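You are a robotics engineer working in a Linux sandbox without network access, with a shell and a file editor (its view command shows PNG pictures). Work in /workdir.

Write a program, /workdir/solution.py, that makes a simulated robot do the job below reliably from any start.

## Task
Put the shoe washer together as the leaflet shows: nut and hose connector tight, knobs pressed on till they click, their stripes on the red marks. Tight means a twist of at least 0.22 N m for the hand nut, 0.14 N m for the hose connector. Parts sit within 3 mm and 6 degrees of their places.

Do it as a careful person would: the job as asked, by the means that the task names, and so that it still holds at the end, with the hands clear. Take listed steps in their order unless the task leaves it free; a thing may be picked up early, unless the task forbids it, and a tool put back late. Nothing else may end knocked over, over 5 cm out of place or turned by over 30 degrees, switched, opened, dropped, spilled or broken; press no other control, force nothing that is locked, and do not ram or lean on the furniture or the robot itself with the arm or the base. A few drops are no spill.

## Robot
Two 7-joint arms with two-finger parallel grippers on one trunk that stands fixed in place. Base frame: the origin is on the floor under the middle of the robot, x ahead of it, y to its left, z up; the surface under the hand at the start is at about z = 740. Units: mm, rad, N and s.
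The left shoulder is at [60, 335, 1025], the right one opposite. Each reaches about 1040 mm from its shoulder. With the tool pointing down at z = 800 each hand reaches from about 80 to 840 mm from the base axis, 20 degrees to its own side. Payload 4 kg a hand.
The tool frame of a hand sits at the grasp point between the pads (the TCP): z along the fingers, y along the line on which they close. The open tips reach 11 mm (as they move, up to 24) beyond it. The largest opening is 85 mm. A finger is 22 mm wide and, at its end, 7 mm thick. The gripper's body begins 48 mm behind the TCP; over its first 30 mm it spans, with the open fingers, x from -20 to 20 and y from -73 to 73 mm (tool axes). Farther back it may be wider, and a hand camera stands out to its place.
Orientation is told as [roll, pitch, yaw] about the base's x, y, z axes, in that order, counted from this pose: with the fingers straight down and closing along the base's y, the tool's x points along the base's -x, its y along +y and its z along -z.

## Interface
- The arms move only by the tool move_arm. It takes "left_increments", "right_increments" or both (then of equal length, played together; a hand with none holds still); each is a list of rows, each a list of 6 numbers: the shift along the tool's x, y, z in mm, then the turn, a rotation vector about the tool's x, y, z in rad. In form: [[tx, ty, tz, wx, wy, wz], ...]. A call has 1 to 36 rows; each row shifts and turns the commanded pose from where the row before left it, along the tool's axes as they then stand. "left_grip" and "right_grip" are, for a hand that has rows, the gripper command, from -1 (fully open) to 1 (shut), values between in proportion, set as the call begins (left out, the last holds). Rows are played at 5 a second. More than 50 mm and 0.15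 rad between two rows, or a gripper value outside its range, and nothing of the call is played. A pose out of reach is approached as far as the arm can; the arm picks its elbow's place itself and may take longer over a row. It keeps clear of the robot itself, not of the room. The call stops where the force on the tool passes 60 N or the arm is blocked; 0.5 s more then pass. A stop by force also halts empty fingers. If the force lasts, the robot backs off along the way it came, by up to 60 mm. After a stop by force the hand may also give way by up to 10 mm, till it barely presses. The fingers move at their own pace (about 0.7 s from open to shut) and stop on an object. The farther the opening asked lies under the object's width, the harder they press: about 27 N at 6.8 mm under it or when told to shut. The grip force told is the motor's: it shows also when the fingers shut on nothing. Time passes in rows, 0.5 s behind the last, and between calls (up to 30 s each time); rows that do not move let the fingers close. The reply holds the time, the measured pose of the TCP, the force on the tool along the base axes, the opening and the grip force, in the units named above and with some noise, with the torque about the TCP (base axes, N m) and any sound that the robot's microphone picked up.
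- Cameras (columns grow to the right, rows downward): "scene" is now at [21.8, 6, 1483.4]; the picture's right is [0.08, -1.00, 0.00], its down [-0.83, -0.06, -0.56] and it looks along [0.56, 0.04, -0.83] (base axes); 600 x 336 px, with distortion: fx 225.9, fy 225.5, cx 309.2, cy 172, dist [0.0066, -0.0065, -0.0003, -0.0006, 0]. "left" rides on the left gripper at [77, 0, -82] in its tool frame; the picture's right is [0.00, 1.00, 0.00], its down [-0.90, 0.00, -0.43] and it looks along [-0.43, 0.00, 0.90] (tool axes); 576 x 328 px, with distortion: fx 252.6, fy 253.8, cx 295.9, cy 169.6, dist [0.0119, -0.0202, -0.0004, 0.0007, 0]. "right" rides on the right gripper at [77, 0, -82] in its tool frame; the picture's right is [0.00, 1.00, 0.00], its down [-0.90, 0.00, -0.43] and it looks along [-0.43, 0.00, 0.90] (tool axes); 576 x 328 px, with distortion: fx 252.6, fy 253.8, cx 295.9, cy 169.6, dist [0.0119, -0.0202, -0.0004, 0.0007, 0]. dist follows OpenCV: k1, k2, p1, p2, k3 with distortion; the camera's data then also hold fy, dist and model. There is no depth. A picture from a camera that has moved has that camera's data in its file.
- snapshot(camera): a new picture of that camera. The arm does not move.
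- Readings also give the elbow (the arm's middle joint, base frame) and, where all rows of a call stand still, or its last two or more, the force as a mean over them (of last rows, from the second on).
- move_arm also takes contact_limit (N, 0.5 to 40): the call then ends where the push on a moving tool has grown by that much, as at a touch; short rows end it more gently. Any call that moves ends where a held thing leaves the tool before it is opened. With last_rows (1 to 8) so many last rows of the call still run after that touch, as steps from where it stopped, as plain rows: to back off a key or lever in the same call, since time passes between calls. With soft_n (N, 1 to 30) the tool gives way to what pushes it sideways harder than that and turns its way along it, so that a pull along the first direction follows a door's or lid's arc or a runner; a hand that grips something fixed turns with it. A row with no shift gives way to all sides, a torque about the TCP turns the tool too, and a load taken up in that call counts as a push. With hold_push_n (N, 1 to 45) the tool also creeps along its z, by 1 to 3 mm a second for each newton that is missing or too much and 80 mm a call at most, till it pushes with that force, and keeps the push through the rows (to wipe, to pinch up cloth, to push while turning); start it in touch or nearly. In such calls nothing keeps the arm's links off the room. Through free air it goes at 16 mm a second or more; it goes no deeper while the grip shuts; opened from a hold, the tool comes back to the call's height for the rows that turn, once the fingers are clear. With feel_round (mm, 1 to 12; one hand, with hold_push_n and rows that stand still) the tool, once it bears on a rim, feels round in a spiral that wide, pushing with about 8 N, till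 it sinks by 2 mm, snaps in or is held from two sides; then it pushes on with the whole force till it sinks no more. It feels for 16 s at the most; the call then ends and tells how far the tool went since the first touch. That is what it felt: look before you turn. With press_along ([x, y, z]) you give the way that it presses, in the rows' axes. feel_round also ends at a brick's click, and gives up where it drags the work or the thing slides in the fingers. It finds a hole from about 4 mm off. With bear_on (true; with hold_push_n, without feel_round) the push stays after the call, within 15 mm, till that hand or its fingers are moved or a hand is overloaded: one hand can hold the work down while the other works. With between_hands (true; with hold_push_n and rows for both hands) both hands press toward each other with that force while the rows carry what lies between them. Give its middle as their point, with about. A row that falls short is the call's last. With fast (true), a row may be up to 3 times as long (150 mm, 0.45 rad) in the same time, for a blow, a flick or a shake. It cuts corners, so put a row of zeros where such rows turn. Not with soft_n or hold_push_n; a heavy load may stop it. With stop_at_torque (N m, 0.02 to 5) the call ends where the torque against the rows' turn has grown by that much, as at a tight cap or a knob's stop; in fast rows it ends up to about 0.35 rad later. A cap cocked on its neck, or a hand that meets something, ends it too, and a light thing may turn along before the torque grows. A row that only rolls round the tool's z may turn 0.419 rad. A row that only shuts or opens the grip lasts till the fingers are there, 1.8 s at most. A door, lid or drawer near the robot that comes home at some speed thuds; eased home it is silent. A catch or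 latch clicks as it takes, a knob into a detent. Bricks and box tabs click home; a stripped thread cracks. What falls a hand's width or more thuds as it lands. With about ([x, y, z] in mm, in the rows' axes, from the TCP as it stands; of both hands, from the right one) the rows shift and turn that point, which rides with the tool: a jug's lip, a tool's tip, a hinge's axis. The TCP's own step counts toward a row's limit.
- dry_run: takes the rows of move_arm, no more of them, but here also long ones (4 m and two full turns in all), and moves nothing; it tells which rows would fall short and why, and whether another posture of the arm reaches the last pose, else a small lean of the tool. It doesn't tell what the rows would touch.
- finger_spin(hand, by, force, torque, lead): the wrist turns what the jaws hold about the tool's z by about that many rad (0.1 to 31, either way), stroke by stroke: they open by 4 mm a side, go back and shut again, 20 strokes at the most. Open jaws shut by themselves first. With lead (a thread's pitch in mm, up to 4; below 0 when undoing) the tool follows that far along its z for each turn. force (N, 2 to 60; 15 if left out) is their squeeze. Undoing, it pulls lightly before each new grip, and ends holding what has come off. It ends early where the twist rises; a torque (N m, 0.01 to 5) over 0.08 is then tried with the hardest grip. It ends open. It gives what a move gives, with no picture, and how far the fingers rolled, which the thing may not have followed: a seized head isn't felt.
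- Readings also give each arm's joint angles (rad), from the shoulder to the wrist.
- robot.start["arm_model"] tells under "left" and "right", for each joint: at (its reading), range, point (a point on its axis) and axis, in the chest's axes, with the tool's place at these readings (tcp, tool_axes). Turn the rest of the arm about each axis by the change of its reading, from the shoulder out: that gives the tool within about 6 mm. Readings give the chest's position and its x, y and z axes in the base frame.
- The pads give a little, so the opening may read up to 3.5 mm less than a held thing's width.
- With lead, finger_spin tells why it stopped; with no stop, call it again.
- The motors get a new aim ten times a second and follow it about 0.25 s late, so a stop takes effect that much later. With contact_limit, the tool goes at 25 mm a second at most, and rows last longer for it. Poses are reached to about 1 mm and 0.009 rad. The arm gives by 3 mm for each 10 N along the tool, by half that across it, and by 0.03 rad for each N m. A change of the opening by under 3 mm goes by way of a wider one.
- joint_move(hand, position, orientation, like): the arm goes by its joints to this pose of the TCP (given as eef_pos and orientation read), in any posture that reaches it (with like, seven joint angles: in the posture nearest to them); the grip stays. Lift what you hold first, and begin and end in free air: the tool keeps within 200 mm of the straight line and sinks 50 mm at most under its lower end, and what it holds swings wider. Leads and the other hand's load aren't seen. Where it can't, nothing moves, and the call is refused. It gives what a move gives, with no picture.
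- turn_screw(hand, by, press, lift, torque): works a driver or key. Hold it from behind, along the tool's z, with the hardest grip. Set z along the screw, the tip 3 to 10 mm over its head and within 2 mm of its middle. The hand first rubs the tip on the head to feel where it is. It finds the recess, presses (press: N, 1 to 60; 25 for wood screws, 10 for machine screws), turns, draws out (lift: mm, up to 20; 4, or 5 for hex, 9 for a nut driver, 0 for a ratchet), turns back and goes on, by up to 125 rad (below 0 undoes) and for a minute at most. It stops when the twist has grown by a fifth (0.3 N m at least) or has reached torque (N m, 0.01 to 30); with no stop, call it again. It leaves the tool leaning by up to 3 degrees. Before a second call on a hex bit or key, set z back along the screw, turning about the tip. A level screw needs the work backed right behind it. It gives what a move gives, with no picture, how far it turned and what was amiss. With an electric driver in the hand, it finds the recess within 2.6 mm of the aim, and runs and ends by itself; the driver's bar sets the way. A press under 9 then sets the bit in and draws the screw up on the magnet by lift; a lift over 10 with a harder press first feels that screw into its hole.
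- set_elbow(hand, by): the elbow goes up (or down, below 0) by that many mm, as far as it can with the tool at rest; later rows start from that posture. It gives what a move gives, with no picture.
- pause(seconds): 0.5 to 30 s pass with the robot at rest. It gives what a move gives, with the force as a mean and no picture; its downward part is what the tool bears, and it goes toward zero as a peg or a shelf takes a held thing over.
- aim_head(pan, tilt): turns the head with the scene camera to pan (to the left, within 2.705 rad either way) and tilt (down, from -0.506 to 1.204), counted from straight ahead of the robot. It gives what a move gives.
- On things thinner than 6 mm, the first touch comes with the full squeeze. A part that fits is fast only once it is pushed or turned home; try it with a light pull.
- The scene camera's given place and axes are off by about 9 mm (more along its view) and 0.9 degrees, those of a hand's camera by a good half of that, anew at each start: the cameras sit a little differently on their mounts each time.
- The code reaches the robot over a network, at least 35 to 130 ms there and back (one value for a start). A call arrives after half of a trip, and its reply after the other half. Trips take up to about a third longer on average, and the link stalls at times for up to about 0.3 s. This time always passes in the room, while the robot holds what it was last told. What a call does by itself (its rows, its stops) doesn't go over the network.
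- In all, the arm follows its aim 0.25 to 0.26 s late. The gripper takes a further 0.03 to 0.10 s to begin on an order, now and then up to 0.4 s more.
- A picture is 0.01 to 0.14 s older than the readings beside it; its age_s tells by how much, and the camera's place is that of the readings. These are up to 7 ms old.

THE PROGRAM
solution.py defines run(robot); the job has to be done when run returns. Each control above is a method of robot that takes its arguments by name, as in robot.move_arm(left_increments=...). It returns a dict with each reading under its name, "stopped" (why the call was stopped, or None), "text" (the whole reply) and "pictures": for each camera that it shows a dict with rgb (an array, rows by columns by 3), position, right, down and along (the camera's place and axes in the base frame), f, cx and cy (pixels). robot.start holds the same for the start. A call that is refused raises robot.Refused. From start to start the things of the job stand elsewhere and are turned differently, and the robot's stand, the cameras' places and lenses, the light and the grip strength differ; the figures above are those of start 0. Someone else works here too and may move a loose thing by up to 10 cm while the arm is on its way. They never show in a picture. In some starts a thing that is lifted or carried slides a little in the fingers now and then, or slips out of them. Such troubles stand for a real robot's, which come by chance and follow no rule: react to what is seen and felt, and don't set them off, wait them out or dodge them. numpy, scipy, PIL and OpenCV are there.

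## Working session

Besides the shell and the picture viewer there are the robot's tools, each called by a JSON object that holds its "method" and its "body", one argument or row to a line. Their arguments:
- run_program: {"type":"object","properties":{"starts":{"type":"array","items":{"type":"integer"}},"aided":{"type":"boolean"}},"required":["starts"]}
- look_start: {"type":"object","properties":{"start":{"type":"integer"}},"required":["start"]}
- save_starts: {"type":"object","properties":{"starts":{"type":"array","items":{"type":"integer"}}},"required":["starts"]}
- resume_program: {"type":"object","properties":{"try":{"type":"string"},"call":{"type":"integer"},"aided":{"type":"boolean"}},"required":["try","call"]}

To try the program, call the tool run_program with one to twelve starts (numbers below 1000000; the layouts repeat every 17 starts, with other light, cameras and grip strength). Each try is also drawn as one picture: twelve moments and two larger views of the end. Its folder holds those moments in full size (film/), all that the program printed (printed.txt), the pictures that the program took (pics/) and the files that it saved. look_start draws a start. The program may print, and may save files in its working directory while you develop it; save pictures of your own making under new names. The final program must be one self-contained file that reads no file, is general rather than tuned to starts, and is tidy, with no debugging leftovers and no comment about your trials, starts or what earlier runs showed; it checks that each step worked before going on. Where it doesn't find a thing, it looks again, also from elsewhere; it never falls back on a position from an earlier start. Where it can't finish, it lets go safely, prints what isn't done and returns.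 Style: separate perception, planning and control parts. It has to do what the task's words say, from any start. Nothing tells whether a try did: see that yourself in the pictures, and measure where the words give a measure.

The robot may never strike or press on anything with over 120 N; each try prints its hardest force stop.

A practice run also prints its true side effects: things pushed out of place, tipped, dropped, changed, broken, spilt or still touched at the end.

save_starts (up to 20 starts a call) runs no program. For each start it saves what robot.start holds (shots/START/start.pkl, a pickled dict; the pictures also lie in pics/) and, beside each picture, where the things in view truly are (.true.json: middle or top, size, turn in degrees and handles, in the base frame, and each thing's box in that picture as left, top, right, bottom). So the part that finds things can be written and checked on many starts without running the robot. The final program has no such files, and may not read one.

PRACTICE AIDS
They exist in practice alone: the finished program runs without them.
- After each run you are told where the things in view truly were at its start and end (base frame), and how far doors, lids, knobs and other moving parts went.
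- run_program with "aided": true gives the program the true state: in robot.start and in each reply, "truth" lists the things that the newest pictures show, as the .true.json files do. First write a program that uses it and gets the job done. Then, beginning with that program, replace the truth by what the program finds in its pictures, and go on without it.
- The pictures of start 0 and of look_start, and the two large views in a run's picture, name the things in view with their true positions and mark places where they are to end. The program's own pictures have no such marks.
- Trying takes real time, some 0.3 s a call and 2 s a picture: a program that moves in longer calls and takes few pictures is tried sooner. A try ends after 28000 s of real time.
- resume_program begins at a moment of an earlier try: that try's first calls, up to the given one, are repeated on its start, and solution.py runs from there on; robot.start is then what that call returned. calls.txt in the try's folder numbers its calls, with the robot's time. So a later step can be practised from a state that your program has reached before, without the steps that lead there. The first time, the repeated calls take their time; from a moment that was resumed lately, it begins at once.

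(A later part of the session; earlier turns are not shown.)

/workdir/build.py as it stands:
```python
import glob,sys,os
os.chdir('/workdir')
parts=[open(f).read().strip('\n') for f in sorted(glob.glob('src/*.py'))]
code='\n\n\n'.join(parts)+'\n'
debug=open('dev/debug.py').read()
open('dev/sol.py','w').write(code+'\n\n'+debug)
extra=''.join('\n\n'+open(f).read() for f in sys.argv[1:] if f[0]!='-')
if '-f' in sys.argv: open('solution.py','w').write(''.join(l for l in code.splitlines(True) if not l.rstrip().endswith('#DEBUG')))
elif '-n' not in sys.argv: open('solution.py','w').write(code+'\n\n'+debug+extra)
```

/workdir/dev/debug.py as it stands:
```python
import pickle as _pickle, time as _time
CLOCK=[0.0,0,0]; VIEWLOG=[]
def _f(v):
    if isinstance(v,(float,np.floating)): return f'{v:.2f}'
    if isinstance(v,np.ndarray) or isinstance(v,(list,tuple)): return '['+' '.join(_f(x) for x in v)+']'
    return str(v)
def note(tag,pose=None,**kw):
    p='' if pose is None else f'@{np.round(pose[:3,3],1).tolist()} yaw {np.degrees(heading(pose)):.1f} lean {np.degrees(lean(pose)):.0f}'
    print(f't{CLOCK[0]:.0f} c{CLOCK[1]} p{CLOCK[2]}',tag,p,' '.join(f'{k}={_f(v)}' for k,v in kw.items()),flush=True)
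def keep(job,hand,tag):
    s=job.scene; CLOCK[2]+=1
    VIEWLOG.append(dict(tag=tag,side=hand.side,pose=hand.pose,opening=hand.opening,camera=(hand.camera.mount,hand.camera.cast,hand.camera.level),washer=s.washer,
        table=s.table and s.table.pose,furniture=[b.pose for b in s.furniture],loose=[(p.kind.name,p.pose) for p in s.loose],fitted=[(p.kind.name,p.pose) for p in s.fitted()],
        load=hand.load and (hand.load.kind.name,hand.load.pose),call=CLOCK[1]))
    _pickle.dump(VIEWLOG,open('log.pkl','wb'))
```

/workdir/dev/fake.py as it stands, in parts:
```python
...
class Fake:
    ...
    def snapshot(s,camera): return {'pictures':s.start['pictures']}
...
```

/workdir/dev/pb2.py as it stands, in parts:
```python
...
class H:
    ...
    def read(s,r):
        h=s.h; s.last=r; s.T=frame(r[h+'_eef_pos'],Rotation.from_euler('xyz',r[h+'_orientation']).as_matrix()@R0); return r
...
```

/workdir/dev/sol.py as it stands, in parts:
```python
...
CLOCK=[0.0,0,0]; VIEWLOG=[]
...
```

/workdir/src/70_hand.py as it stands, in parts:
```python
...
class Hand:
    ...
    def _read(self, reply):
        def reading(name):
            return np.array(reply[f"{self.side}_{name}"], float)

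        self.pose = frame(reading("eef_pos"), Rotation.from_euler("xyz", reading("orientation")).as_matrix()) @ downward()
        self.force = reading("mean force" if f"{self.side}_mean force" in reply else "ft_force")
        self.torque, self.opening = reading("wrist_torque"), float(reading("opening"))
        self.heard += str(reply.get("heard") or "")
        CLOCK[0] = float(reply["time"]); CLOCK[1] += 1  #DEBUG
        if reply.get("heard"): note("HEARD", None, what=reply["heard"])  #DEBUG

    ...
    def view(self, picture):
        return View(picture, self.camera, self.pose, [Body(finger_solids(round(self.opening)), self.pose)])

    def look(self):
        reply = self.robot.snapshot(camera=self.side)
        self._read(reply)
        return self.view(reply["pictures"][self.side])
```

```bash
cd /workdir; cat src/40_finding.py; cat dev/ds.py
```

```text
# ======================================================================================
# Perception: finding things
# ======================================================================================

CHANCE = np.random.default_rng(0)
# Colours that a surface of another colour may be taken for.
BLUISH = ("casing", "pale", "steel")
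LOOKS_LIKE = {**{colour: (*SHADES,) for colour in (*SHADES, "mesh", "wall")}, **{colour: (*SHADES, "blue") for colour in BLUISH},
              "wood": ("orange", "brass", "pink", "grey", "bristle"), "orange": ("brass", "wood", "pink"),
              "yellow": ("brass",), "red": ("pink",), "blue": ("black", "bristle"), "print": TELLING, "finger": TELLING}


class Sight:
    """A view together with the known things in it, which hide some of it and account for some."""

    def __init__(self, view, bodies=()):
        self.view, self.rays = view, view.rays(view.grid)
        self.depth = np.full(view.grid.shape[:2], 1e5, np.float32)
        self.known, self._gains = {}, {}
        for body in (*view.screens, *bodies):
            self.add(body)

    def add(self, body):
        depth, index, _ = (part.reshape(*self.depth.shape, -1) for part in body.cast(self.view.eye, self.rays))
        index = np.where(depth < self.depth[..., None], index, -1)[..., 0]
        self.depth, self._gains = np.minimum(self.depth, depth[..., 0], dtype=np.float32), {}
        colours = np.array([solid.colour for solid in body.solids] + [""])[index]
        for colour in set(colours[index >= 0]):
            covered = ndimage.binary_dilation(index >= 0 if isinstance(body, Part) else colours == colour)
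            if colour in BLUISH:
                covered &= self.view.evidence("deep blue")[1::3, 1::3] < 0.5
            for alike in (colour, *LOOKS_LIKE.get(colour, ())):
                self.known[alike] = self.accounted(alike) | covered

    def at(self, table, pixels):
        """Entries of a table over the view's grid at pixels."""
        cells = np.clip(pixels // 3, 0, np.array(table.shape[::-1]) - 1).astype(int)
        return table[cells[..., 1], cells[..., 0]]

    def accounted(self, colour):
        """The cells of the grid in which known things would account for a colour."""
        return self.known.get(colour, np.zeros(self.depth.shape, bool))

    def gain(self, colour):
        """Down to -1 where the picture lacks a colour; up to 1 where it has it and nothing known accounts for that."""
        if colour not in self._gains:
            gain = 2 * self.view.evidence(colour) - 1
            accounted = cv2.resize(self.accounted(colour).astype(np.uint8), gain.shape[::-1], interpolation=cv2.INTER_NEAREST)
            self._gains[colour] = np.where(accounted, np.minimum(gain, 0), gain)
        return self._gains[colour]

    def votes(self, colour, points):
        """The gain at each point of a table of points; 0 where it can't be seen."""
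        local = apply(inverse(self.view.pose), points).astype(np.float32)
        pixels = self.view.pixels(local)
        gains = cv2.remap(self.gain(colour), pixels[..., 0], pixels[..., 1], cv2.INTER_LINEAR)
        return gains * (self.at(self.depth, pixels) > norm(local) - 8)

    def patches(self, kind):
        """Rays to the patches of about a part's size and colour that nothing known accounts for."""
        shape = self.depth.shape[::-1]
        gain = cv2.resize(np.maximum(self.gain(kind.colour), 0), shape, interpolation=cv2.INTER_AREA)
        width = 0.6 * kind.patch * self.view.focus[0] / 3 / (self.view.eye[2] - TABLE_HEIGHT)
        contrast = cv2.GaussianBlur(gain, (0, 0), width) - cv2.GaussianBlur(gain, (0, 0), 2.5 * width)
        peaks = (contrast == ndimage.maximum_filter(contrast, int(3 * width) | 3)) & (contrast > 0.1)
        return self.rays[peaks.ravel()], self.depth[peaks]

    def compare(self, part, new):
        """A part's outline against the patch of its colour: overlap, share in sight and area gained.

        For a `new` part, what known things account for doesn't count.
        """
        view, colour = self.view, part.kind.colour
        distance = norm(part.middle - view.eye)
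        corners, margin = view.project(part.corners()), 7 * view.focus[0] / distance
        low, high = corners.min(0) - margin, corners.max(0) + margin
        if np.any(high < 0) or np.any(low > view.size) or np.any(high - low > 1500):
            return 0.0, 0.0, 0.0
        stride = max(1.0, np.sqrt(np.prod(high - low) / 4000))
        pixels = np.stack(np.meshgrid(*(np.arange(*ends, stride) for ends in zip(low, high))), -1)
        depth, index, normals = (table.reshape(*pixels.shape[:2], -1) for table in part.cast(view.eye, view.rays(pixels)))
        depth, index = depth[..., 0], index[..., 0]
        own = np.array([solid.colour == colour for solid in part.solids] + [False])[index] * 1.0
        if colour == "white":
            own *= ramp(normals[..., 2], -0.1, 0.6)     # white sides are as dim as the table
        halo = (ndimage.distance_transform_edt(index < 0) * stride < margin) & (index < 0)
        free = view.holds(pixels) & (self.at(self.depth, pixels) > np.minimum(depth, distance) - 8)
        shown = free & ~(self.at(self.accounted(colour), pixels) & (halo | new))
        found = sample(view.evidence(colour), pixels).clip(0, 1)
        joint = np.sum(own * shown) + np.sum(halo * found * np.where(shown, 1, 0.3 * free))
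        gain = np.sum(own * free * sample(self.gain(colour), pixels))
        for number, solid in enumerate(part.solids):
            if solid.colour != colour and solid.colour in TELLING:
                gain += np.sum(sample(self.gain(solid.colour), pixels)[free & (index == number)])
        return np.sum(own * shown * found) / max(joint, 1), np.sum(own * shown) / max(own.sum(), 1), gain * stride ** 2


@dataclass
class Match:
    overlap: float      # of a part's outline and the patch of its colour, from 0 to 1
    views: float        # how many full views of it the sights add up to
    gain: float         # rises with each pixel that the pose accounts for, to compare poses by


def match(part, sights, place=None, new=True):
    overlaps, shares, gains = np.array([sight.compare(part, new) for sight in sights] + [(0, 0, 0)]).T
    scales = [norm(sight.view.eye - (part.middle if place is None else place)) / sight.view.focus[0] for sight in sights]
    return Match(overlaps @ shares ** 2 / max(shares @ shares, 1e-6), shares.sum(), gains[:-1] @ np.square(scales))


@lru_cache
class Skin:
    """Points all over a shape, by which many poses of it are weighed against pictures at once."""

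    def __init__(self, solids, count=330):
        body, corners = Body(solids, np.eye(4)), corners_of(solids)
        self.middle, size = (corners.min(0) + corners.max(0)) / 2, np.ptp(corners, axis=0)
        steps = np.arange(120) + 0.5
        height = 1 - steps / 60
        self.outlooks = np.c_[np.sqrt(1 - height ** 2)[:, None] * np.c_[np.cos(2.4 * steps), np.sin(2.4 * steps)], height]
        eyes = self.middle + self.outlooks * max(600, 1.5 * norm(size))
        found = []
        for eye in eyes[::3]:
            rays = unit(self.middle + size * CHANCE.uniform(-0.5, 0.5, (250, 3)) - eye)
            depth, index, normals = body.cast(eye, rays)
            found.append(np.c_[eye + rays * np.where(index < 0, 0, depth)[:, None], normals, index][index >= 0])
        found = CHANCE.permutation(np.vstack(found))
        found = found[np.isin([solids[int(index)].colour for index in found[:, 6]], TELLING)]
        for spacing in norm(size) * 0.02 * 1.1 ** np.arange(30):
            cells = np.c_[found[:, :3] // spacing, np.round(found[:, 3:6] * 0.71)]
            chosen = found[np.unique(cells, axis=0, return_index=True)[1]]
            if len(chosen) <= count:
                break
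        self.points, self.normals = chosen[:, :3], chosen[:, 3:6]
        self.colours = np.array([solids[int(index)].colour for index in chosen[:, 6]])
        self.shown = np.array([body.cast(eye, unit(self.points - eye))[0] > norm(self.points - eye) - 1 for eye in eyes])
        self.worth = np.where(self.colours == self.colours[np.argmin(chosen[:, 6])], 4, 2) / len(chosen)

    def scores(self, poses, sights, place):
        """Each pose's silhouette, summed over the sights' gains; `place` is where the poses are about."""
        points = self.points @ poses[:, :3, :3].transpose(0, 2, 1) + poses[:, None, :3, 3]
        total = np.zeros(len(poses))
        for sight in sights:
            eyes = np.einsum("nji,nj->ni", poses[:, :3, :3], sight.view.eye - poses[:, :3, 3])
            offsets = eyes - self.middle
            facing = np.maximum(eyes @ self.normals.T - dot(self.points, self.normals), 0)
            shown = self.shown[np.argmax(offsets @ self.outlooks.T, axis=1)] * facing * self.worth
            for colour in set(self.colours):
                own = self.colours == colour
                total += (dot(sight.votes(colour, points[:, own]), shown[:, own])
                          * norm(place - sight.view.eye) ** 2 / norm(offsets) ** 3)
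        return total


def jostled(poses, spreads, middle):
    """Poses shifted and turned at random, in their own axes and about a point of theirs."""
    steps = CHANCE.normal(size=(len(poses), 6)) * spreads
    moves = np.tile(np.eye(4), (len(poses), 1, 1))
    moves[:, :3, :3] = Rotation.from_rotvec(steps[:, 3:]).as_matrix()
    moves[:, :3, 3] = steps[:, :3] + middle - moves[:, :3, :3] @ middle
    return poses @ moves


def climb(rate, poses, spreads, middle, chains=16, rounds=9):
    """Improves the best rated poses by trial, dropping the laggards; gives three, the best first."""
    ratings = rate(poses)
    for number in range(rounds):
        best = np.argsort(-ratings)[:max(3, int(chains * 0.72 ** number))]
        poses, ratings, brood = poses[best], ratings[best], max(5, 60 // len(best))
        young = jostled(poses.repeat(brood, 0), np.multiply(spreads, 0.75 ** number), middle)
        poses = np.concatenate([poses[:, None], young.reshape(len(best), brood, 4, 4)], 1)
        ratings = np.c_[ratings, rate(young).reshape(len(best), brood)]
        poses, ratings = poses[np.arange(len(best)), ratings.argmax(1)], ratings.max(1)
    return poses[np.argsort(-ratings)], np.sort(ratings)[::-1]


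def scattered(pose, xs, ys, headings):
    return np.array([pose @ shift(x, y) @ turn(z=angle) for x, y, angle in itertools.product(xs, ys, headings)])


def locate(solids, sights, poses, spread, attitude=np.eye(4)):
    """The level pose, at or near one of `poses`, at which a large thing suits the sights best."""
    skin, place = Skin(solids), poses[:, :3, 3].mean(0)
    spreads = (spread, spread, 0, 0, 0, spread / norm(skin.points - skin.middle).max())
    poses, ratings = climb(lambda tried: skin.scores(tried @ attitude, sights, place), poses, spreads, np.zeros(3), 10, 10)
    return poses[0], ratings[0]


def over_table(table, points):
    """Which points are over the table, or a little beyond its ends, where another may adjoin it."""
    return np.all(abs(apply(inverse(table.pose), points)[..., :2]) < np.add(TABLE[0].half, (0, 150)), axis=-1)


def seeds(kind, sights, table):
    """Points over the table at which the sights agree on a patch of a part's colour, the likeliest first."""
    rises = np.r_[min(kind.height, 30) / 2, np.arange(20, 200, 6)]
    lines = []
    for sight in sights:
        rays, depths = sight.patches(kind)
        rays, depths = rays[rays[:, 2] < -0.3], depths[rays[:, 2] < -0.3]
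        depths = np.minimum(depths, (TABLE_HEIGHT - sight.view.eye[2]) / rays[:, 2])
        lines += list(sight.view.eye + rays[:, None] * (depths[:, None] + rises / rays[:, 2:])[..., None])
    if not lines:
        return []
    lines = np.array(lines)
    around = [np.zeros(3)] + [apply(turn(z=angle), (0.7 * kind.patch, 0, 0)) for angle in np.arange(6) * np.pi / 3]
    votes = sum(sight.votes(kind.colour, lines + offset) + 0.5 * abs(sight.votes(kind.colour, lines + offset))
                for sight in sights for offset in around) / len(around)
    votes = np.where(over_table(table, lines), votes - rises / 400, -1)
    points, votes = lines[np.arange(len(lines)), votes.argmax(1)], votes.max(1)
    return [points[number] for number in np.argsort(-votes) if votes[number] > 0.15]


def rough_poses(kind, seed, sights, ground):
    """Likely poses of a part at a seed: upright on the ground, and lying or leaning."""
    skin, corners = Skin(kind.solids), corners_of(kind.solids)
    eye = min((sight.view.eye for sight in sights), key=lambda place: norm(place - seed))

    def heights(poses):
        return (poses[:, 2, :3] @ corners.T).min(1) + poses[:, 2, 3] - ground

    def guesses(leans):
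        angles = np.c_[CHANCE.uniform(0, 2 * np.pi, len(leans)), leans, CHANCE.uniform(0, 2 * np.pi, len(leans))]
        poses = np.tile(np.eye(4), (len(leans), 1, 1))
        poses[:, :3, :3] = Rotation.from_euler("ZYZ", angles).as_matrix()
        poses[:, 2, 3] -= heights(poses)
        offsets = poses[:, :3, 2] * CHANCE.uniform(0, kind.height, (len(leans), 1))
        along = (poses[:, 2, 3] + offsets[:, 2] - seed[2]) / (eye[2] - seed[2]) * CHANCE.integers(0, 2, len(leans))
        poses[:, :2, 3] = (seed + along[:, None] * (eye - seed) - offsets + CHANCE.normal(0, 4, offsets.shape))[:, :2]
        return poses

    def rate(poses):
        above = heights(poses)
        return skin.scores(poses, sights, seed) * (1 - 0.004 * above.clip(0, 25) + 0.03 * above.clip(-25, 0))

    if not kind.is_long:
        return [climb(rate, guesses(np.zeros(60)), (4, 4, 0, 0, 0, 0.4), skin.middle, 4, 7)[0][0],
                climb(rate, guesses(np.full(100, np.pi / 2)), (4, 4, 4, 0.2, 0.2, 0.4), skin.middle, 8, 7)[0][0]]
    found = []
    for leans, spreads in ((np.zeros(100), (3, 3, 5, 0, 0, 0.4)),
                           (CHANCE.choice([0.3, 0.6, 0.9, 1.2, 1.4] + [np.pi / 2] * 4, 500), (4, 4, 12, 0.1, 0.1, 0.4))):
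        found.append((*(best[0] for best in climb(rate, guesses(leans), spreads, skin.middle, 12, 7)), spreads))
    poses = []
    for pose, rating, spreads in found:
        if rating >= max(other[1] - 0.15 * abs(other[1]) for other in found):
            # The outline tells little of the roll round the long axis, or of which end is which.
            for end, side in itertools.product((0, np.pi) if lean(pose) > 0.9 else (0,), (0, np.pi)):
                variants = [pose @ shift(*skin.middle) @ turn(y=end) @ turn(z=side + roll) @ shift(*-skin.middle)
                            for roll in np.arange(-2, 3) * np.pi / 5]
                poses.append(climb(rate, np.array(variants), np.multiply(spreads, (0.7,) * 5 + (0.4,)), skin.middle, 5)[0][0])
    return poses


def aligned(part, views, others):
    """An upright part turned so that its hole, ribs, corners or stripe lie on the views' crispest edges."""
    def crispness(pose):
        groups = [group for group in (Edges(view, Part(part.kind, pose), others, 1.5) for view in views) if group.count]
        for group in groups:
            group.measure(1.0)
        return sum(group.weight.sum() - 0.3 * group.count for group in groups)

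    angles = np.arange(0, 2 * np.pi / part.kind.symmetry - 0.01, 0.087 if part.kind is DISC else 0.175)
    return Part(part.kind, max((part.pose @ turn(z=angle) for angle in angles), key=crispness))


def refine(part, views, others=(), reaches=(5, 3, 2, 1.5)):
    """Fits a part's edges; one that stands upright stays so, and on the table if it is there."""
    if lean(part.pose) > 0.01:
        return fit_edges(views, part, (5, 5, 5, 0.12, 0.12, 0.12), reaches, others, frame(part.middle))
    rise = 0.001 if abs(part.pose[2, 3] - TABLE_HEIGHT) < 0.01 else 4
    return fit_edges(views, part, (4, 4, rise, 1e-5, 1e-5, 0.2), reaches, others)


def measure(part, views, others):
    """Like `refine`, but it sets a part on the table that nearly is, and finds a heading that the outline doesn't tell."""
    fit = refine(part, views, others)
    if lean(fit.pose) > 0.01:
        return fit
    above = fit.pose[2, 3] - TABLE_HEIGHT
    part = Part(part.kind, raised(fit.pose, -above) if above < 4 else fit.pose)
    if part.kind.symmetry and not part.kind.is_long:
        part = aligned(part, views, others)
    return refine(part, views, others, (2, 1.5, 1.5))


def estimate(kind, seed, sights, bodies):
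    """The fit that best accounts for the sights at a seed; upright unless it is clearly not."""
    ground = seed[2] + 5 - first_hit(bodies, seed + 5 * UP, -UP[None])[0]

    def rating(fit):
        gain = match(Part(kind, fit.pose), sights, seed).gain
        return gain + abs(gain) * (0.5 * fit.share + (0.15 if kind.is_long else 0.3) * (lean(fit.pose) < 0.01))

    poses = rough_poses(kind, seed, sights, ground if ground > TABLE_HEIGHT + 45 else TABLE_HEIGHT)
    return max((measure(Part(kind, pose), [sight.view for sight in sights[:4]], bodies) for pose in poses), key=rating)


def collides(part, bodies):
    """Whether a part would be deep inside one of the bodies."""
    core = apply(part.pose, Skin(part.solids).points)
    return any(np.mean(body.distance(core) < -2) > 0.3 for body in bodies)


def find(kind, sights, table, bodies, wanted):
    """Up to `wanted` parts of a kind; each is added to the sights and to `bodies` as it is found."""
    found, doubtful, tried = [], [], []

    def accept(part):
        found.append(part)
        bodies.append(part)
        for sight in sights:
            sight.add(part)

    for seed in seeds(kind, sights, table):
        if len(found) == wanted or len(tried) > 3 * wanted + 6:
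            break
        if any(norm(seed - other) < 20 for other in tried) or any(part.distance(seed) < 12 for part in found):
            continue
        near = [sight for sight in sights if sight.view.sees(seed[None], bodies)[0]]
        near = sorted(near, key=lambda sight: norm(sight.view.eye - seed))[:7]
        if not any(sight.votes(kind.colour, seed[None, None])[0, 0] for sight in near):
            continue
        tried.append(seed)
        fit = estimate(kind, seed, near, bodies)
        part = Part(kind, fit.pose)
        if collides(part, bodies) or not over_table(table, part.middle):
            continue
        agreement = match(part, near)
        part.m, part.share = agreement, fit.share  #DEBUG
        if agreement.overlap > 0.6 and fit.share > 0.6 and agreement.views > min(1.2, 0.6 * len(sights)):
            accept(part)
        elif agreement.overlap * fit.share > 0.25 and agreement.views > 0.3:
            doubtful.append((agreement.overlap * fit.share * min(agreement.views, 1.5), part))
    for _, part in sorted(doubtful, key=lambda pair: -pair[0]):
        agreement = match(part, sights)
        if len(found) < wanted and agreement.overlap > 0.4 and agreement.views > 0.3:
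            accept(part)
    return found


def fit_held(view, part, tool, bodies):
    """Fits a part between the fingers, where it can slide along the pads and tip between them."""
    def fitted(pose):
        return fit_edges([view], Part(part.kind, pose), (3, 0.3, 3, 0.01, 0.06, 0.05), (6, 3, 2, 1.5), pivot=tool)

    fit = fitted(part.pose)
    if fit.share > 0.75:
        return fit
    steps = itertools.product(np.arange(-9, 10, 3), np.arange(-3, 13, 3), np.arange(-0.45, 0.46, 0.05))
    poses = np.array([tool @ shift(x, 0, z) @ turn(y=tip) @ inverse(tool) @ part.pose for x, z, tip in steps])
    ratings = Skin(part.solids).scores(poses, [Sight(view, bodies)], part.middle)
    other = max((fitted(pose) for pose in poses[np.argsort(-ratings)[:12:2]]), key=lambda tried: tried.share)
    return other if other.share > fit.share + 0.08 else fit


LEVEL = (1, 1, 0.002, 1e-5, 1e-5, 0.006)    # spreads, for each mm, of a thing that stands on the table


def locate_washer(views, near=None):
    """The washer's rough pose, anywhere before the robot or near a known place, and its rating."""
    if near is None:
        poses = scattered(shift(z=TABLE_HEIGHT), range(300, 750, 45), range(-270, 271, 45), np.arange(12) * np.pi / 6)
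    else:
        poses = scattered(near, (-70, -35, 0, 35, 70), (-70, -35, 0, 35, 70), np.arange(24) * np.pi / 12)
    sights = [Sight(view) for view in views]
    pose = locate(WASHER_HULL, sights, poses, 18)[0]
    return max((locate(WASHER_HULL, sights, np.array([pose @ turn(z=angle)]), 10) for angle in (0, np.pi)),
               key=lambda found: found[1])


def calibrate(views, washer):
    """Learns how a camera sits from its views of the washer, and fits the washer's pose."""
    camera, tries = views[0].camera, []
    for depth in (0, -10, 10, -20, 20):
        camera.mount = shift(z=depth)
        fit = fit_edges(views, Body(WASHER, washer), np.multiply(LEVEL, 8), (12, 8, 5, 3, 2, 1.5), cameras=[camera], spacing=5)
        tries.append((fit, camera.mount))
        if fit.share > 0.9:
            break
    fit, camera.mount = max(tries, key=lambda done: done[0].share)
    return fit_edges(views, Body(WASHER, fit.pose), np.multiply(LEVEL, 3), (2, 1.5), cameras=[camera])


def find_furniture(sights, washer):
    """The table, and the wall, the leaflet and the racks, which are added to the sights."""
    level = frame(washer[:3, 3])
    table = Body(TABLE, locate(TABLE, sights, scattered(level, range(-100, 251, 50), range(-250, 251, 50), (0,)), 25)[0])
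    table.pose = fit_edges([sight.view for sight in sights], table, np.multiply(LEVEL, 10), (12, 6, 3),
                           [Body(WASHER_HULL, washer)], spacing=12).pose
    furniture = []

    def add(*bodies):
        for body in bodies:
            furniture.append(body)
            for sight in sights:
                sight.add(body)

    add(Body(WALL, table.pose))
    poses = scattered(table.pose, range(-50, 200, 40), range(-400, 401, 50), (-0.3, 0, 0.3))
    stand = locate(SHEET, sights, poses, 20, SHEET_ON_STAND)[0]
    sheet = fit_edges([sight.view for sight in sights], Body(SHEET, stand @ SHEET_ON_STAND), np.multiply(LEVEL, 10),
                      (12, 8, 4, 3), [Body(WASHER_HULL, washer)], frame(stand[:3, 3]), spacing=8).pose
    add(Body(SHEET, sheet), Body(STAND, sheet @ inverse(SHEET_ON_STAND)))
    for side in (1, -1):
        poses = scattered(table.pose, range(-200, 201, 50), side * np.arange(0, 570, 25), (-0.3, 0, 0.3))
        rack = Body(RACK, locate(RACK, sights, poses, 12)[0])
        add(Body(RACK, fit_edges([sight.view for sight in sights], rack, np.multiply(LEVEL, 10), (10, 6, 3),
                                 [Body(WASHER_HULL, washer)], spacing=5).pose))
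    return table, furniture
from dv import *
import re
def sdir(n): return glob.glob(f'/workdir/runs/01[01]_start{n}')[0]
def survey(n):
    cams={c:Camera() for c in ('left','right','scene')}; log=pickle.load(open(sdir(n)+'/log.pkl','rb')); out=[]
    fs=[f for f in sorted(glob.glob(sdir(n)+'/pics/*.json')) if '/000_' not in f and 'true' not in f]
    for f,(tag,side,pose,opening,told) in zip(fs,log):
        p=json.load(open(f)); p['rgb']=cv2.imread(f[:-4]+'png')[:,:,::-1].copy()
        v=View(p,cams[side],pose,[Body(finger_solids(round(opening)),pose)]); v.name=f'{len(out)}{side[0]}'; v.side=side; v.tag=tag; v.tool=pose; out.append(v)
    return out,cams
def truth(n):
    T=[]
    for c in ('scene','left','right'):
        for t in json.load(open(f'/workdir/shots/{n}/pics/000_{c}.true.json'))['things']:
            if not any(u['name']==t['name'] and u['centre']==t['centre'] for u in T): T.append(t)
    return T
def washer_truth(n):
    T=[t for t in truth(n) if t['name']=='shoe washer'][0]; a=deg(T['yaw']+90)
    return frame((T['centre'][0]-31.5*np.cos(a),T['centre'][1]-31.5*np.sin(a),740))@turn(z=a)
def show(vs,s=1,cols=3,gain=1.2): grid([overlay(v,[],'all',s,gain) for v in vs],cols)
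np.set_printoptions(precision=2,suppress=True,linewidth=200)
def calibrated(n):
    vs,cams=survey(n); W,c=pickle.load(open('/workdir/dev/cal.pkl','rb'))[n]
    for s in SIDES: cams[s].cast,cams[s].mount,cams[s].level=c[s].cast,c[s].mount,c[s].level
    return vs,cams,W
def mosaic(vs,W,z=740,res=1.5,rx=(-330,560),ry=(-750,800),others=()):
    c=W[:3,3]; X,Y=np.meshgrid(np.arange(rx[1],rx[0],-res),np.arange(ry[1],ry[0],-res),indexing='ij'); P=np.stack([X+c[0],Y+c[1],X*0+z],-1)
    best=np.full(X.shape,1e9); im=np.zeros(X.shape+(3,),np.float32)
    for v in vs:
        px=v.project(P); d=norm((P-v.eye)[...,:2]); ok=v.holds(px)&~((px[...,1]>215)&(abs(px[...,0]-296)>85))&(d<best)
        im[ok]=sample(v.rgb,px)[ok]; best[ok]=d[ok]
    im=np.clip(255*(np.maximum(im[...,::-1],0)/255)**(1/1.3),0,255).astype(np.uint8).copy()
    T=lambda p:(int(round((ry[1]-(p[1]-c[1]))/res)),int(round((rx[1]-(p[0]-c[0]))/res)))
    for x in range(-300,rx[1],100):
        for y in range(-700,ry[1],100): cv2.circle(im,T(c+(x,y,0)),1,(255,0,255),-1)
        cv2.putText(im,str(x),T(c+(x,ry[1],0)),0,.4,(0,255,255))
    for y in range(-700,ry[1],100): cv2.putText(im,str(y),T(c+(rx[0]+5,y+15,0)),0,.4,(0,255,255))
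    return im,T
def starts(n,cams):
    st=pickle.load(open(f'/workdir/shots/{n}/start.pkl','rb'))
    class R: start=st
    out=[]
    for s in SIDES:
        h=Hand(R,s); out.append(View(st['pictures'][s],cams[s],h.pose,[Body(finger_solids(85),h.pose)]))
    return out
def evid(v,colours,s=1):
    pal={'white':(255,255,255),'grey':(128,128,128),'black':(255,0,255),'blue':(255,80,0),'green':(0,255,0),'table':(0,70,0),'pale':(255,255,0),'red':(0,0,255),'pink':(160,120,255),'wood':(0,80,160),'orange':(0,140,255),'yellow':(0,255,255),'brass':(0,200,200)}
    im=np.zeros(v.rgb.shape,np.float32)
    for c in colours: e=v.evidence(c)[...,None]; im=im*(1-e)+e*np.array(pal[c])
    return cv2.resize(im.astype(np.uint8),None,fx=s,fy=s)
NAMES={'spindle spacer':'spacer'}
def truths(n):
    txt=open(sdir(n)+'/printed.txt').read(); T=truth(n); return T
ORDER=((BRUSH,6),(FILTER,2),(RINGS['black'],1),(RINGS['orange'],1),(RINGS['yellow'],1),(DISC,1),(NUT,1),(CUP,1),(CONNECTOR,1),(KNOB,2),(SPACER,2))
KINDS={k.name:k for k,_ in ORDER}
def world(n):
    vs,cams,W=calibrated(n); table,F=pickle.load(open('/workdir/dev/fur.pkl','rb'))[n][2:]
    parts=[Part(KINDS[k],p) for k,p in pickle.load(open('/workdir/dev/parts.pkl','rb')).get(n,[])]
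    return vs,W,table,F,parts
def crops(vs,c,bodies,r=110,size=300,maxn=8):
    c=np.array(c,float); out=[]
    for v in sorted(vs,key=lambda v:norm(v.eye-c)):
        p=v.project(c)
        if v.holds(p,-10) and len(out)<maxn:
            h=int(r*253/norm(v.eye-c)); x,y=p.astype(int); out.append(overlay(v,bodies,(x-h,y-h,x+h,y+h),size=size,gain=1.4))
    return out
```

```bash
cd /workdir; python3 build.py; python3 -c "import py_compile;py_compile.compile('solution.py',doraise=True)"; grep -o '"[a-z_]*mean[^"]*"' -r runs/00[3-9]*/printed.txt | sort | uniq -c | head; grep -i -h "mean" runs/00[3-9]*/printed.txt | head -5; grep -i -h "fall short" runs/0*/printed.txt | head -5; ls runs/003*
```

```text
go l [430.0, 230.0, 1130.0] err [0.2, -0.3, 0.2] [-0.001, 0.005, 0.003] F [-0.9, 0.5, -0.1] open 85.1 0.2 None [('left_mean force', [0.32, 0.48, -0.22]), ('right_mean force', [-0.02, -0.07, 0.03])]
go r [430.0, -120.0, 1100.0] err [-0.3, -0.5, -0.4] [0.002, -0.002, 0.0] F [-0.1, -0.7, -0.1] open 40.4 0.1 None [('left_mean force', [0.13, -0.12, 0.1]), ('right_mean force', [-0.03, -0.22, 0.03])]
go r [430.0, -120.0, 1100.0] err [0.1, -0.5, -0.5] [-0.002, 0.002, 0.001] F [0.6, -0.7, 0.1] open 40.4 0.1 None [('left_mean force', [-0.12, -0.03, -0.09]), ('right_mean force', [0.15, 0.25, 0.46])]
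go r [430.0, -120.0, 1100.0] err [0.1, -0.5, -0.5] [-0.002, -0.0, 0.001] F [-0.6, -0.2, -0.1] open 85.2 0.1 None [('left_mean force', [-0.02, -0.08, 0.18]), ('right_mean force', [-0.11, -0.14, 0.02])]
go r [430.0, -120.0, 1100.0] err [0.1, -0.5, -0.5] [-0.002, -0.0, 0.001] F [0.3, -0.1, 0.0] open 0.2 21.7 None [('left_mean force', [0.07, 0.01, 0.14]), ('right_mean force', [-0.02, 0.05, -0.11])]
{'stopped': None, 'text': 'left hand would fall short: row 3, 4, 5 (row 3: joint 6 at its end (1 is at the shoulder); short by 58.0 mm and 0.0 rad; no clear posture reaches the last pose from here)', 'left hand would fall short': 'row 3, 4, 5 (row 3: joint 6 at its end (1 is at the shoulder); short by 58.0 mm and 0.0 rad; no clear posture reaches the last pose from here)', 'pictures': {}}
{'stopped': None, 'text': 'left hand would fall short: row 2 (row 2: joint 6, 7 at its end (1 is at the shoulder); short by 1.0 mm and 0.646 rad; another posture of the arm reaches the last pose)', 'left hand would fall short': 'row 2 (row 2: joint 6, 7 at its end (1 is at the shoulder); short by 1.0 mm and 0.646 rad; another posture of the arm reaches the last pose)', 'pictures': {}}
calls.txt
film
film.png
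pics
printed.txt
solution.py
```

{"method": "run_program", "body": {
  "starts": [0]
}}

```text
start 0: the program crashed; ended at 30 s after 10 calls; force stops 0; side effects: none; picture: runs/012_start0/film.png
truly, at the start (base frame, mm): shoe washer middle [482.0, 0.0, 863.0], turned -90.0 degrees; wall brush middle [415.0, 527.0, 825.0], turned 37.0 degrees; wall brush middle [325.0, 496.0, 825.0], turned -11.0 degrees; lint filter middle [649.0, 195.0, 825.0], turned 89.0 degrees; wall brush middle [581.0, 200.0, 825.0], turned -111.0 degrees; wall brush middle [290.0, -410.0, 835.0], turned -90.0 degrees; wall brush middle [366.0, -465.0, 825.0], turned 172.0 degrees; lint filter middle [719.0, -444.0, 825.0], turned 17.0 degrees; wall brush middle [552.0, -230.0, 825.0], turned -35.0 degrees; wash disc middle [354.0, 258.0, 755.0], turned -86.0 degrees; black brush ring middle [448.0, -232.0, 755.0], turned -80.0 degrees; orange brush ring middle [707.0, -254.0, 755.0], turned 86.0 degrees; spindle spacer middle [493.0, 232.0, 748.0], turned -99.0 degrees; yellow brush ring middle [291.0, -239.0, 755.0], turned -35.0 degrees; soap cup middle [448.0, -326.0, 758.0], turned -97.0 degrees; hand nut middle [621.0, 325.0, 751.0], turned 168.0 degrees
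truly, at the end (base frame, mm): shoe washer middle [482.0, 0.0, 863.0], turned -90.0 degrees; wall brush middle [415.0, 527.0, 825.0], turned 37.0 degrees; wall brush middle [325.0, 496.0, 825.0], turned -11.0 degrees; lint filter middle [649.0, 195.0, 825.0], turned 89.0 degrees; wall brush middle [581.0, 200.0, 825.0], turned -111.0 degrees; wall brush middle [290.0, -410.0, 835.0], turned -90.0 degrees; wall brush middle [366.0, -465.0, 825.0], turned 172.0 degrees; lint filter middle [719.0, -444.0, 825.0], turned 17.0 degrees; wall brush middle [552.0, -230.0, 825.0], turned -35.0 degrees; wash disc middle [354.0, 258.0, 755.0], turned -86.0 degrees; black brush ring middle [448.0, -232.0, 755.0], turned -80.0 degrees; orange brush ring middle [707.0, -254.0, 755.0], turned 86.0 degrees; spindle spacer middle [493.0, 232.0, 748.0], turned -99.0 degrees; yellow brush ring middle [291.0, -239.0, 755.0], turned -35.0 degrees; soap cup middle [448.0, -326.0, 758.0], turned -97.0 degrees; hand nut middle [621.0, 325.0, 751.0], turned 168.0 degrees
Traceback (most recent call last):
  File "solution.py", line 2378, in run
    job.assemble()
    ~~~~~~~~~~~~^^
  File "solution.py", line 2346, in assemble
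    self.get_bearings()
    ~~~~~~~~~~~~~~~~~^^
  File "solution.py", line 2095, in get_bearings
    tub_views += self.study_washer(hand)
                 ~~~~~~~~~~~~~~~~~^^^^^^
  File "solution.py", line 2070, in study_washer
    views = [self.look_at(target, 290, [hand], roll=roll, wish=apply(turn(z=side) @ turn(y=0.4), UP), floor=self.SURVEY_FLOOR)
             ~~~~~~~~~~~~^^^^^^^^^^^^^^^^^^^^^^^^^^^^^^^^^^^^^^^^^^^^^^^^^^^^^^^^^^^^^^^^^^^^^^^^^^^^^^^^^^^^^^^^^^^^^^^^^^^^^
  File "solution.py", line 2053, in look_at
    view = hand.look()
  File "solution.py", line 1792, in look
    self._read(reply)
    ~~~~~~~~~~^^^^^^^
  File "solution.py", line 1719, in _read
    self.pose = frame(reading("eef_pos"), Rotation.from_euler("xyz", reading("orientation")).as_matrix()) @ downward()
                      ~~~~~~~^^^^^^^^^^^
  File "solution.py", line 1717, in reading
    return np.array(reply[f"{self.side}_{name}"], float)
                    ~~~~~^^^^^^^^^^^^^^^^^^^^^^^
KeyError: 'left_eef_pos'
```

```bash
cd /workdir; python3 - <<'EOF'
import re
p='src/70_hand.py'; s=open(p).read()
s=s.replace('''        reply = self.robot.snapshot(camera=self.side)
        self._read(reply)
        return self.view(reply["pictures"][self.side])''','''        CLOCK[1] += 1  #DEBUG
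        return self.view(self.robot.snapshot(camera=self.side)["pictures"][self.side])''')
open(p,'w').write(s)
EOF
python3 build.py; cat runs/012_start0/calls.txt | cut -c1-200; cat runs/012_start0/printed.txt | head
```

```text
1 0.7 s dry_run
2 8.5 s move_arm
3 10.8 s move_arm
4 11.0 s dry_run
5 18.8 s move_arm
6 21.0 s move_arm
7 21.2 s dry_run
8 29.0 s move_arm
9 30.2 s move_arm
10 30.4 s snapshot
Traceback (most recent call last):
  File "solution.py", line 2378, in run
    job.assemble()
    ~~~~~~~~~~~~^^
  File "solution.py", line 2346, in assemble
    self.get_bearings()
```

{"method": "run_program", "body": {
  "starts": [0]
}}

```text
start 0: the program ran to its end; ended at 1567 s after 885 calls; force stops 0; side effects: none; picture: runs/013_start0/film.png
truly, at the start (base frame, mm): shoe washer middle [482.0, 0.0, 863.0], turned -90.0 degrees; wall brush middle [415.0, 527.0, 825.0], turned 37.0 degrees; wall brush middle [325.0, 496.0, 825.0], turned -11.0 degrees; lint filter middle [649.0, 195.0, 825.0], turned 89.0 degrees; wall brush middle [581.0, 200.0, 825.0], turned -111.0 degrees; wall brush middle [290.0, -410.0, 835.0], turned -90.0 degrees; wall brush middle [366.0, -465.0, 825.0], turned 172.0 degrees; lint filter middle [719.0, -444.0, 825.0], turned 17.0 degrees; wall brush middle [552.0, -230.0, 825.0], turned -35.0 degrees; wash disc middle [354.0, 258.0, 755.0], turned -86.0 degrees; black brush ring middle [448.0, -232.0, 755.0], turned -80.0 degrees; orange brush ring middle [707.0, -254.0, 755.0], turned 86.0 degrees; spindle spacer middle [493.0, 232.0, 748.0], turned -99.0 degrees; yellow brush ring middle [291.0, -239.0, 755.0], turned -35.0 degrees; soap cup middle [448.0, -326.0, 758.0], turned -97.0 degrees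; hand nut middle [621.0, 325.0, 751.0], turned 168.0 degrees
truly, at the end (base frame, mm): shoe washer middle [482.0, 0.0, 863.0], turned -90.0 degrees; wall brush middle [415.0, 527.0, 825.0], turned 37.0 degrees; wall brush middle [325.0, 496.0, 825.0], turned -11.0 degrees; lint filter middle [649.0, 195.0, 825.0], turned 89.0 degrees; wall brush middle [581.0, 200.0, 825.0], turned -111.0 degrees; wall brush middle [290.0, -410.0, 835.0], turned -90.0 degrees; wall brush middle [366.0, -465.0, 825.0], turned 172.0 degrees; lint filter middle [719.0, -444.0, 825.0], turned 17.0 degrees; wall brush middle [552.0, -230.0, 825.0], turned -35.0 degrees; wash disc middle [450.0, 0.0, 819.0], turned -90.0 degrees; black brush ring middle [450.0, 0.0, 849.0], turned -90.0 degrees; orange brush ring middle [450.0, 0.0, 895.0], turned 90.0 degrees; yellow brush ring middle [450.0, 0.0, 941.0], turned 0.0 degrees; soap cup middle [448.0, -326.0, 758.0], turned -97.0 degrees; hand nut middle [450.0, 0.0, 973.0], turned -128.0 degrees; hose connector middle [560.0, -326.0, 757.0], turned 107.0 degrees
nd nut wasn't where it had been.
t1402 c789 p195 reassess hand nut @[452.5, -2.6, 954.3] yaw -41.1 lean 0 share=0.70 overlap=0.56 moved=[27.25 0.79]
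t1407 c791 p195 plan hand nut @[452.5, -2.6, 979.8] yaw 138.9 lean 180 side=right cost=0.29 slant=0.00 opening=67.00 seat=[0.00 0.00 216.00] way=screw
t1407 c792 p196 confirm hand nut @[450.5, -0.0, 960.3] yaw -38.6 lean 0 share=0.96 overlap=0.81 views=1.00 moved=[-3.20 0.57 5.93 -0.00 0.00 2.51]
t1416 c798 p196 grip  blocked=False opening=42.00 width=45 F=[-0.09 -1.44 0.24] M=[-0.20 -0.03 -0.06] off=[-0.04 -0.18 -0.47 0.23 -0.17 -0.08]
Trying again: the hand nut is held fast.
t1420 c801 p196 SEARCH  missing=[hand nut] place=[450.40 -0.20 986.30]
t1420 c801 p196 SEARCH  missing=[hand nut] place=[450.40 -0.20 986.30]
t1437 c809 p198 weak wall brush @[580.9, 199.0, 740.0] yaw -108.9 lean 0 overlap=0.10 views=0.85
t1437 c809 p198 found wall brush @[289.9, -409.7, 753.3] yaw -89.6 lean 0 m=[0.83 2.00 0.83]
t1437 c809 p198 SEARCH  missing=[wall brush hand nut] place=[450.40 -0.20 986.30]
t1469 c833 p206 found wall brush @[581.3, 199.6, 740.0] yaw -112.4 lean 0 m=[0.79 2.51 0.83]
t1469 c833 p206 found hand nut @[261.7, 717.7, 740.0] yaw 114.6 lean 0 m=[0.68 1.94 0.44]
t1480 c835 p206 plan hand nut @[261.7, 717.7, 765.5] yaw 84.6 lean 180 side=left cost=0.09 slant=0.00 opening=67.00 seat=[0.00 0.00 216.00] way=screw
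t1480 c836 p207 confirm hand nut @[260.9, 716.8, 740.0] yaw 142.4 lean 0 share=0.13 overlap=0.20 views=1.00 moved=[-0.57 1.10 0.00 0.00 -0.00 27.62]
t1490 c842 p209 reassess hand nut @[233.4, 719.7, 769.4] yaw 119.8 lean 110 share=0.21 overlap=0.29 moved=[40.81 1.93]
t1490 c842 p209 SEARCH  missing=[hand nut] place=[261.65 717.73 751.50]
t1502 c851 p212 SEARCH  missing=[hand nut] place=[261.65 717.73 751.50]
t1527 c861 p214 weak wall brush @[581.3, 199.6, 740.0] yaw -112.4 lean 0 overlap=0.10 views=0.83
t1527 c861 p214 found wall brush @[289.9, -409.7, 753.3] yaw -89.6 lean 0 m=[0.83 2.00 0.83]
t1527 c861 p214 SEARCH  missing=[wall brush hand nut] place=[261.65 717.73 751.50]
t1559 c885 p222 found wall brush @[581.1, 199.7, 740.0] yaw -112.0 lean 0 m=[0.68 3.36 0.72]
t1559 c885 p222 found hand nut @[456.2, -29.2, 950.2] yaw 147.5 lean 0 m=[0.83 0.89 0.80]
Trying again: the hand nut wasn't where it had been.
Stopping: the hand nut couldn't be fitted.
Not fitted: hand nut, wall brush, wall brush, wall brush, wall brush, wall brush, wall brush, lint filter, lint filter, knob, knob, soap cup, hose connector.
```

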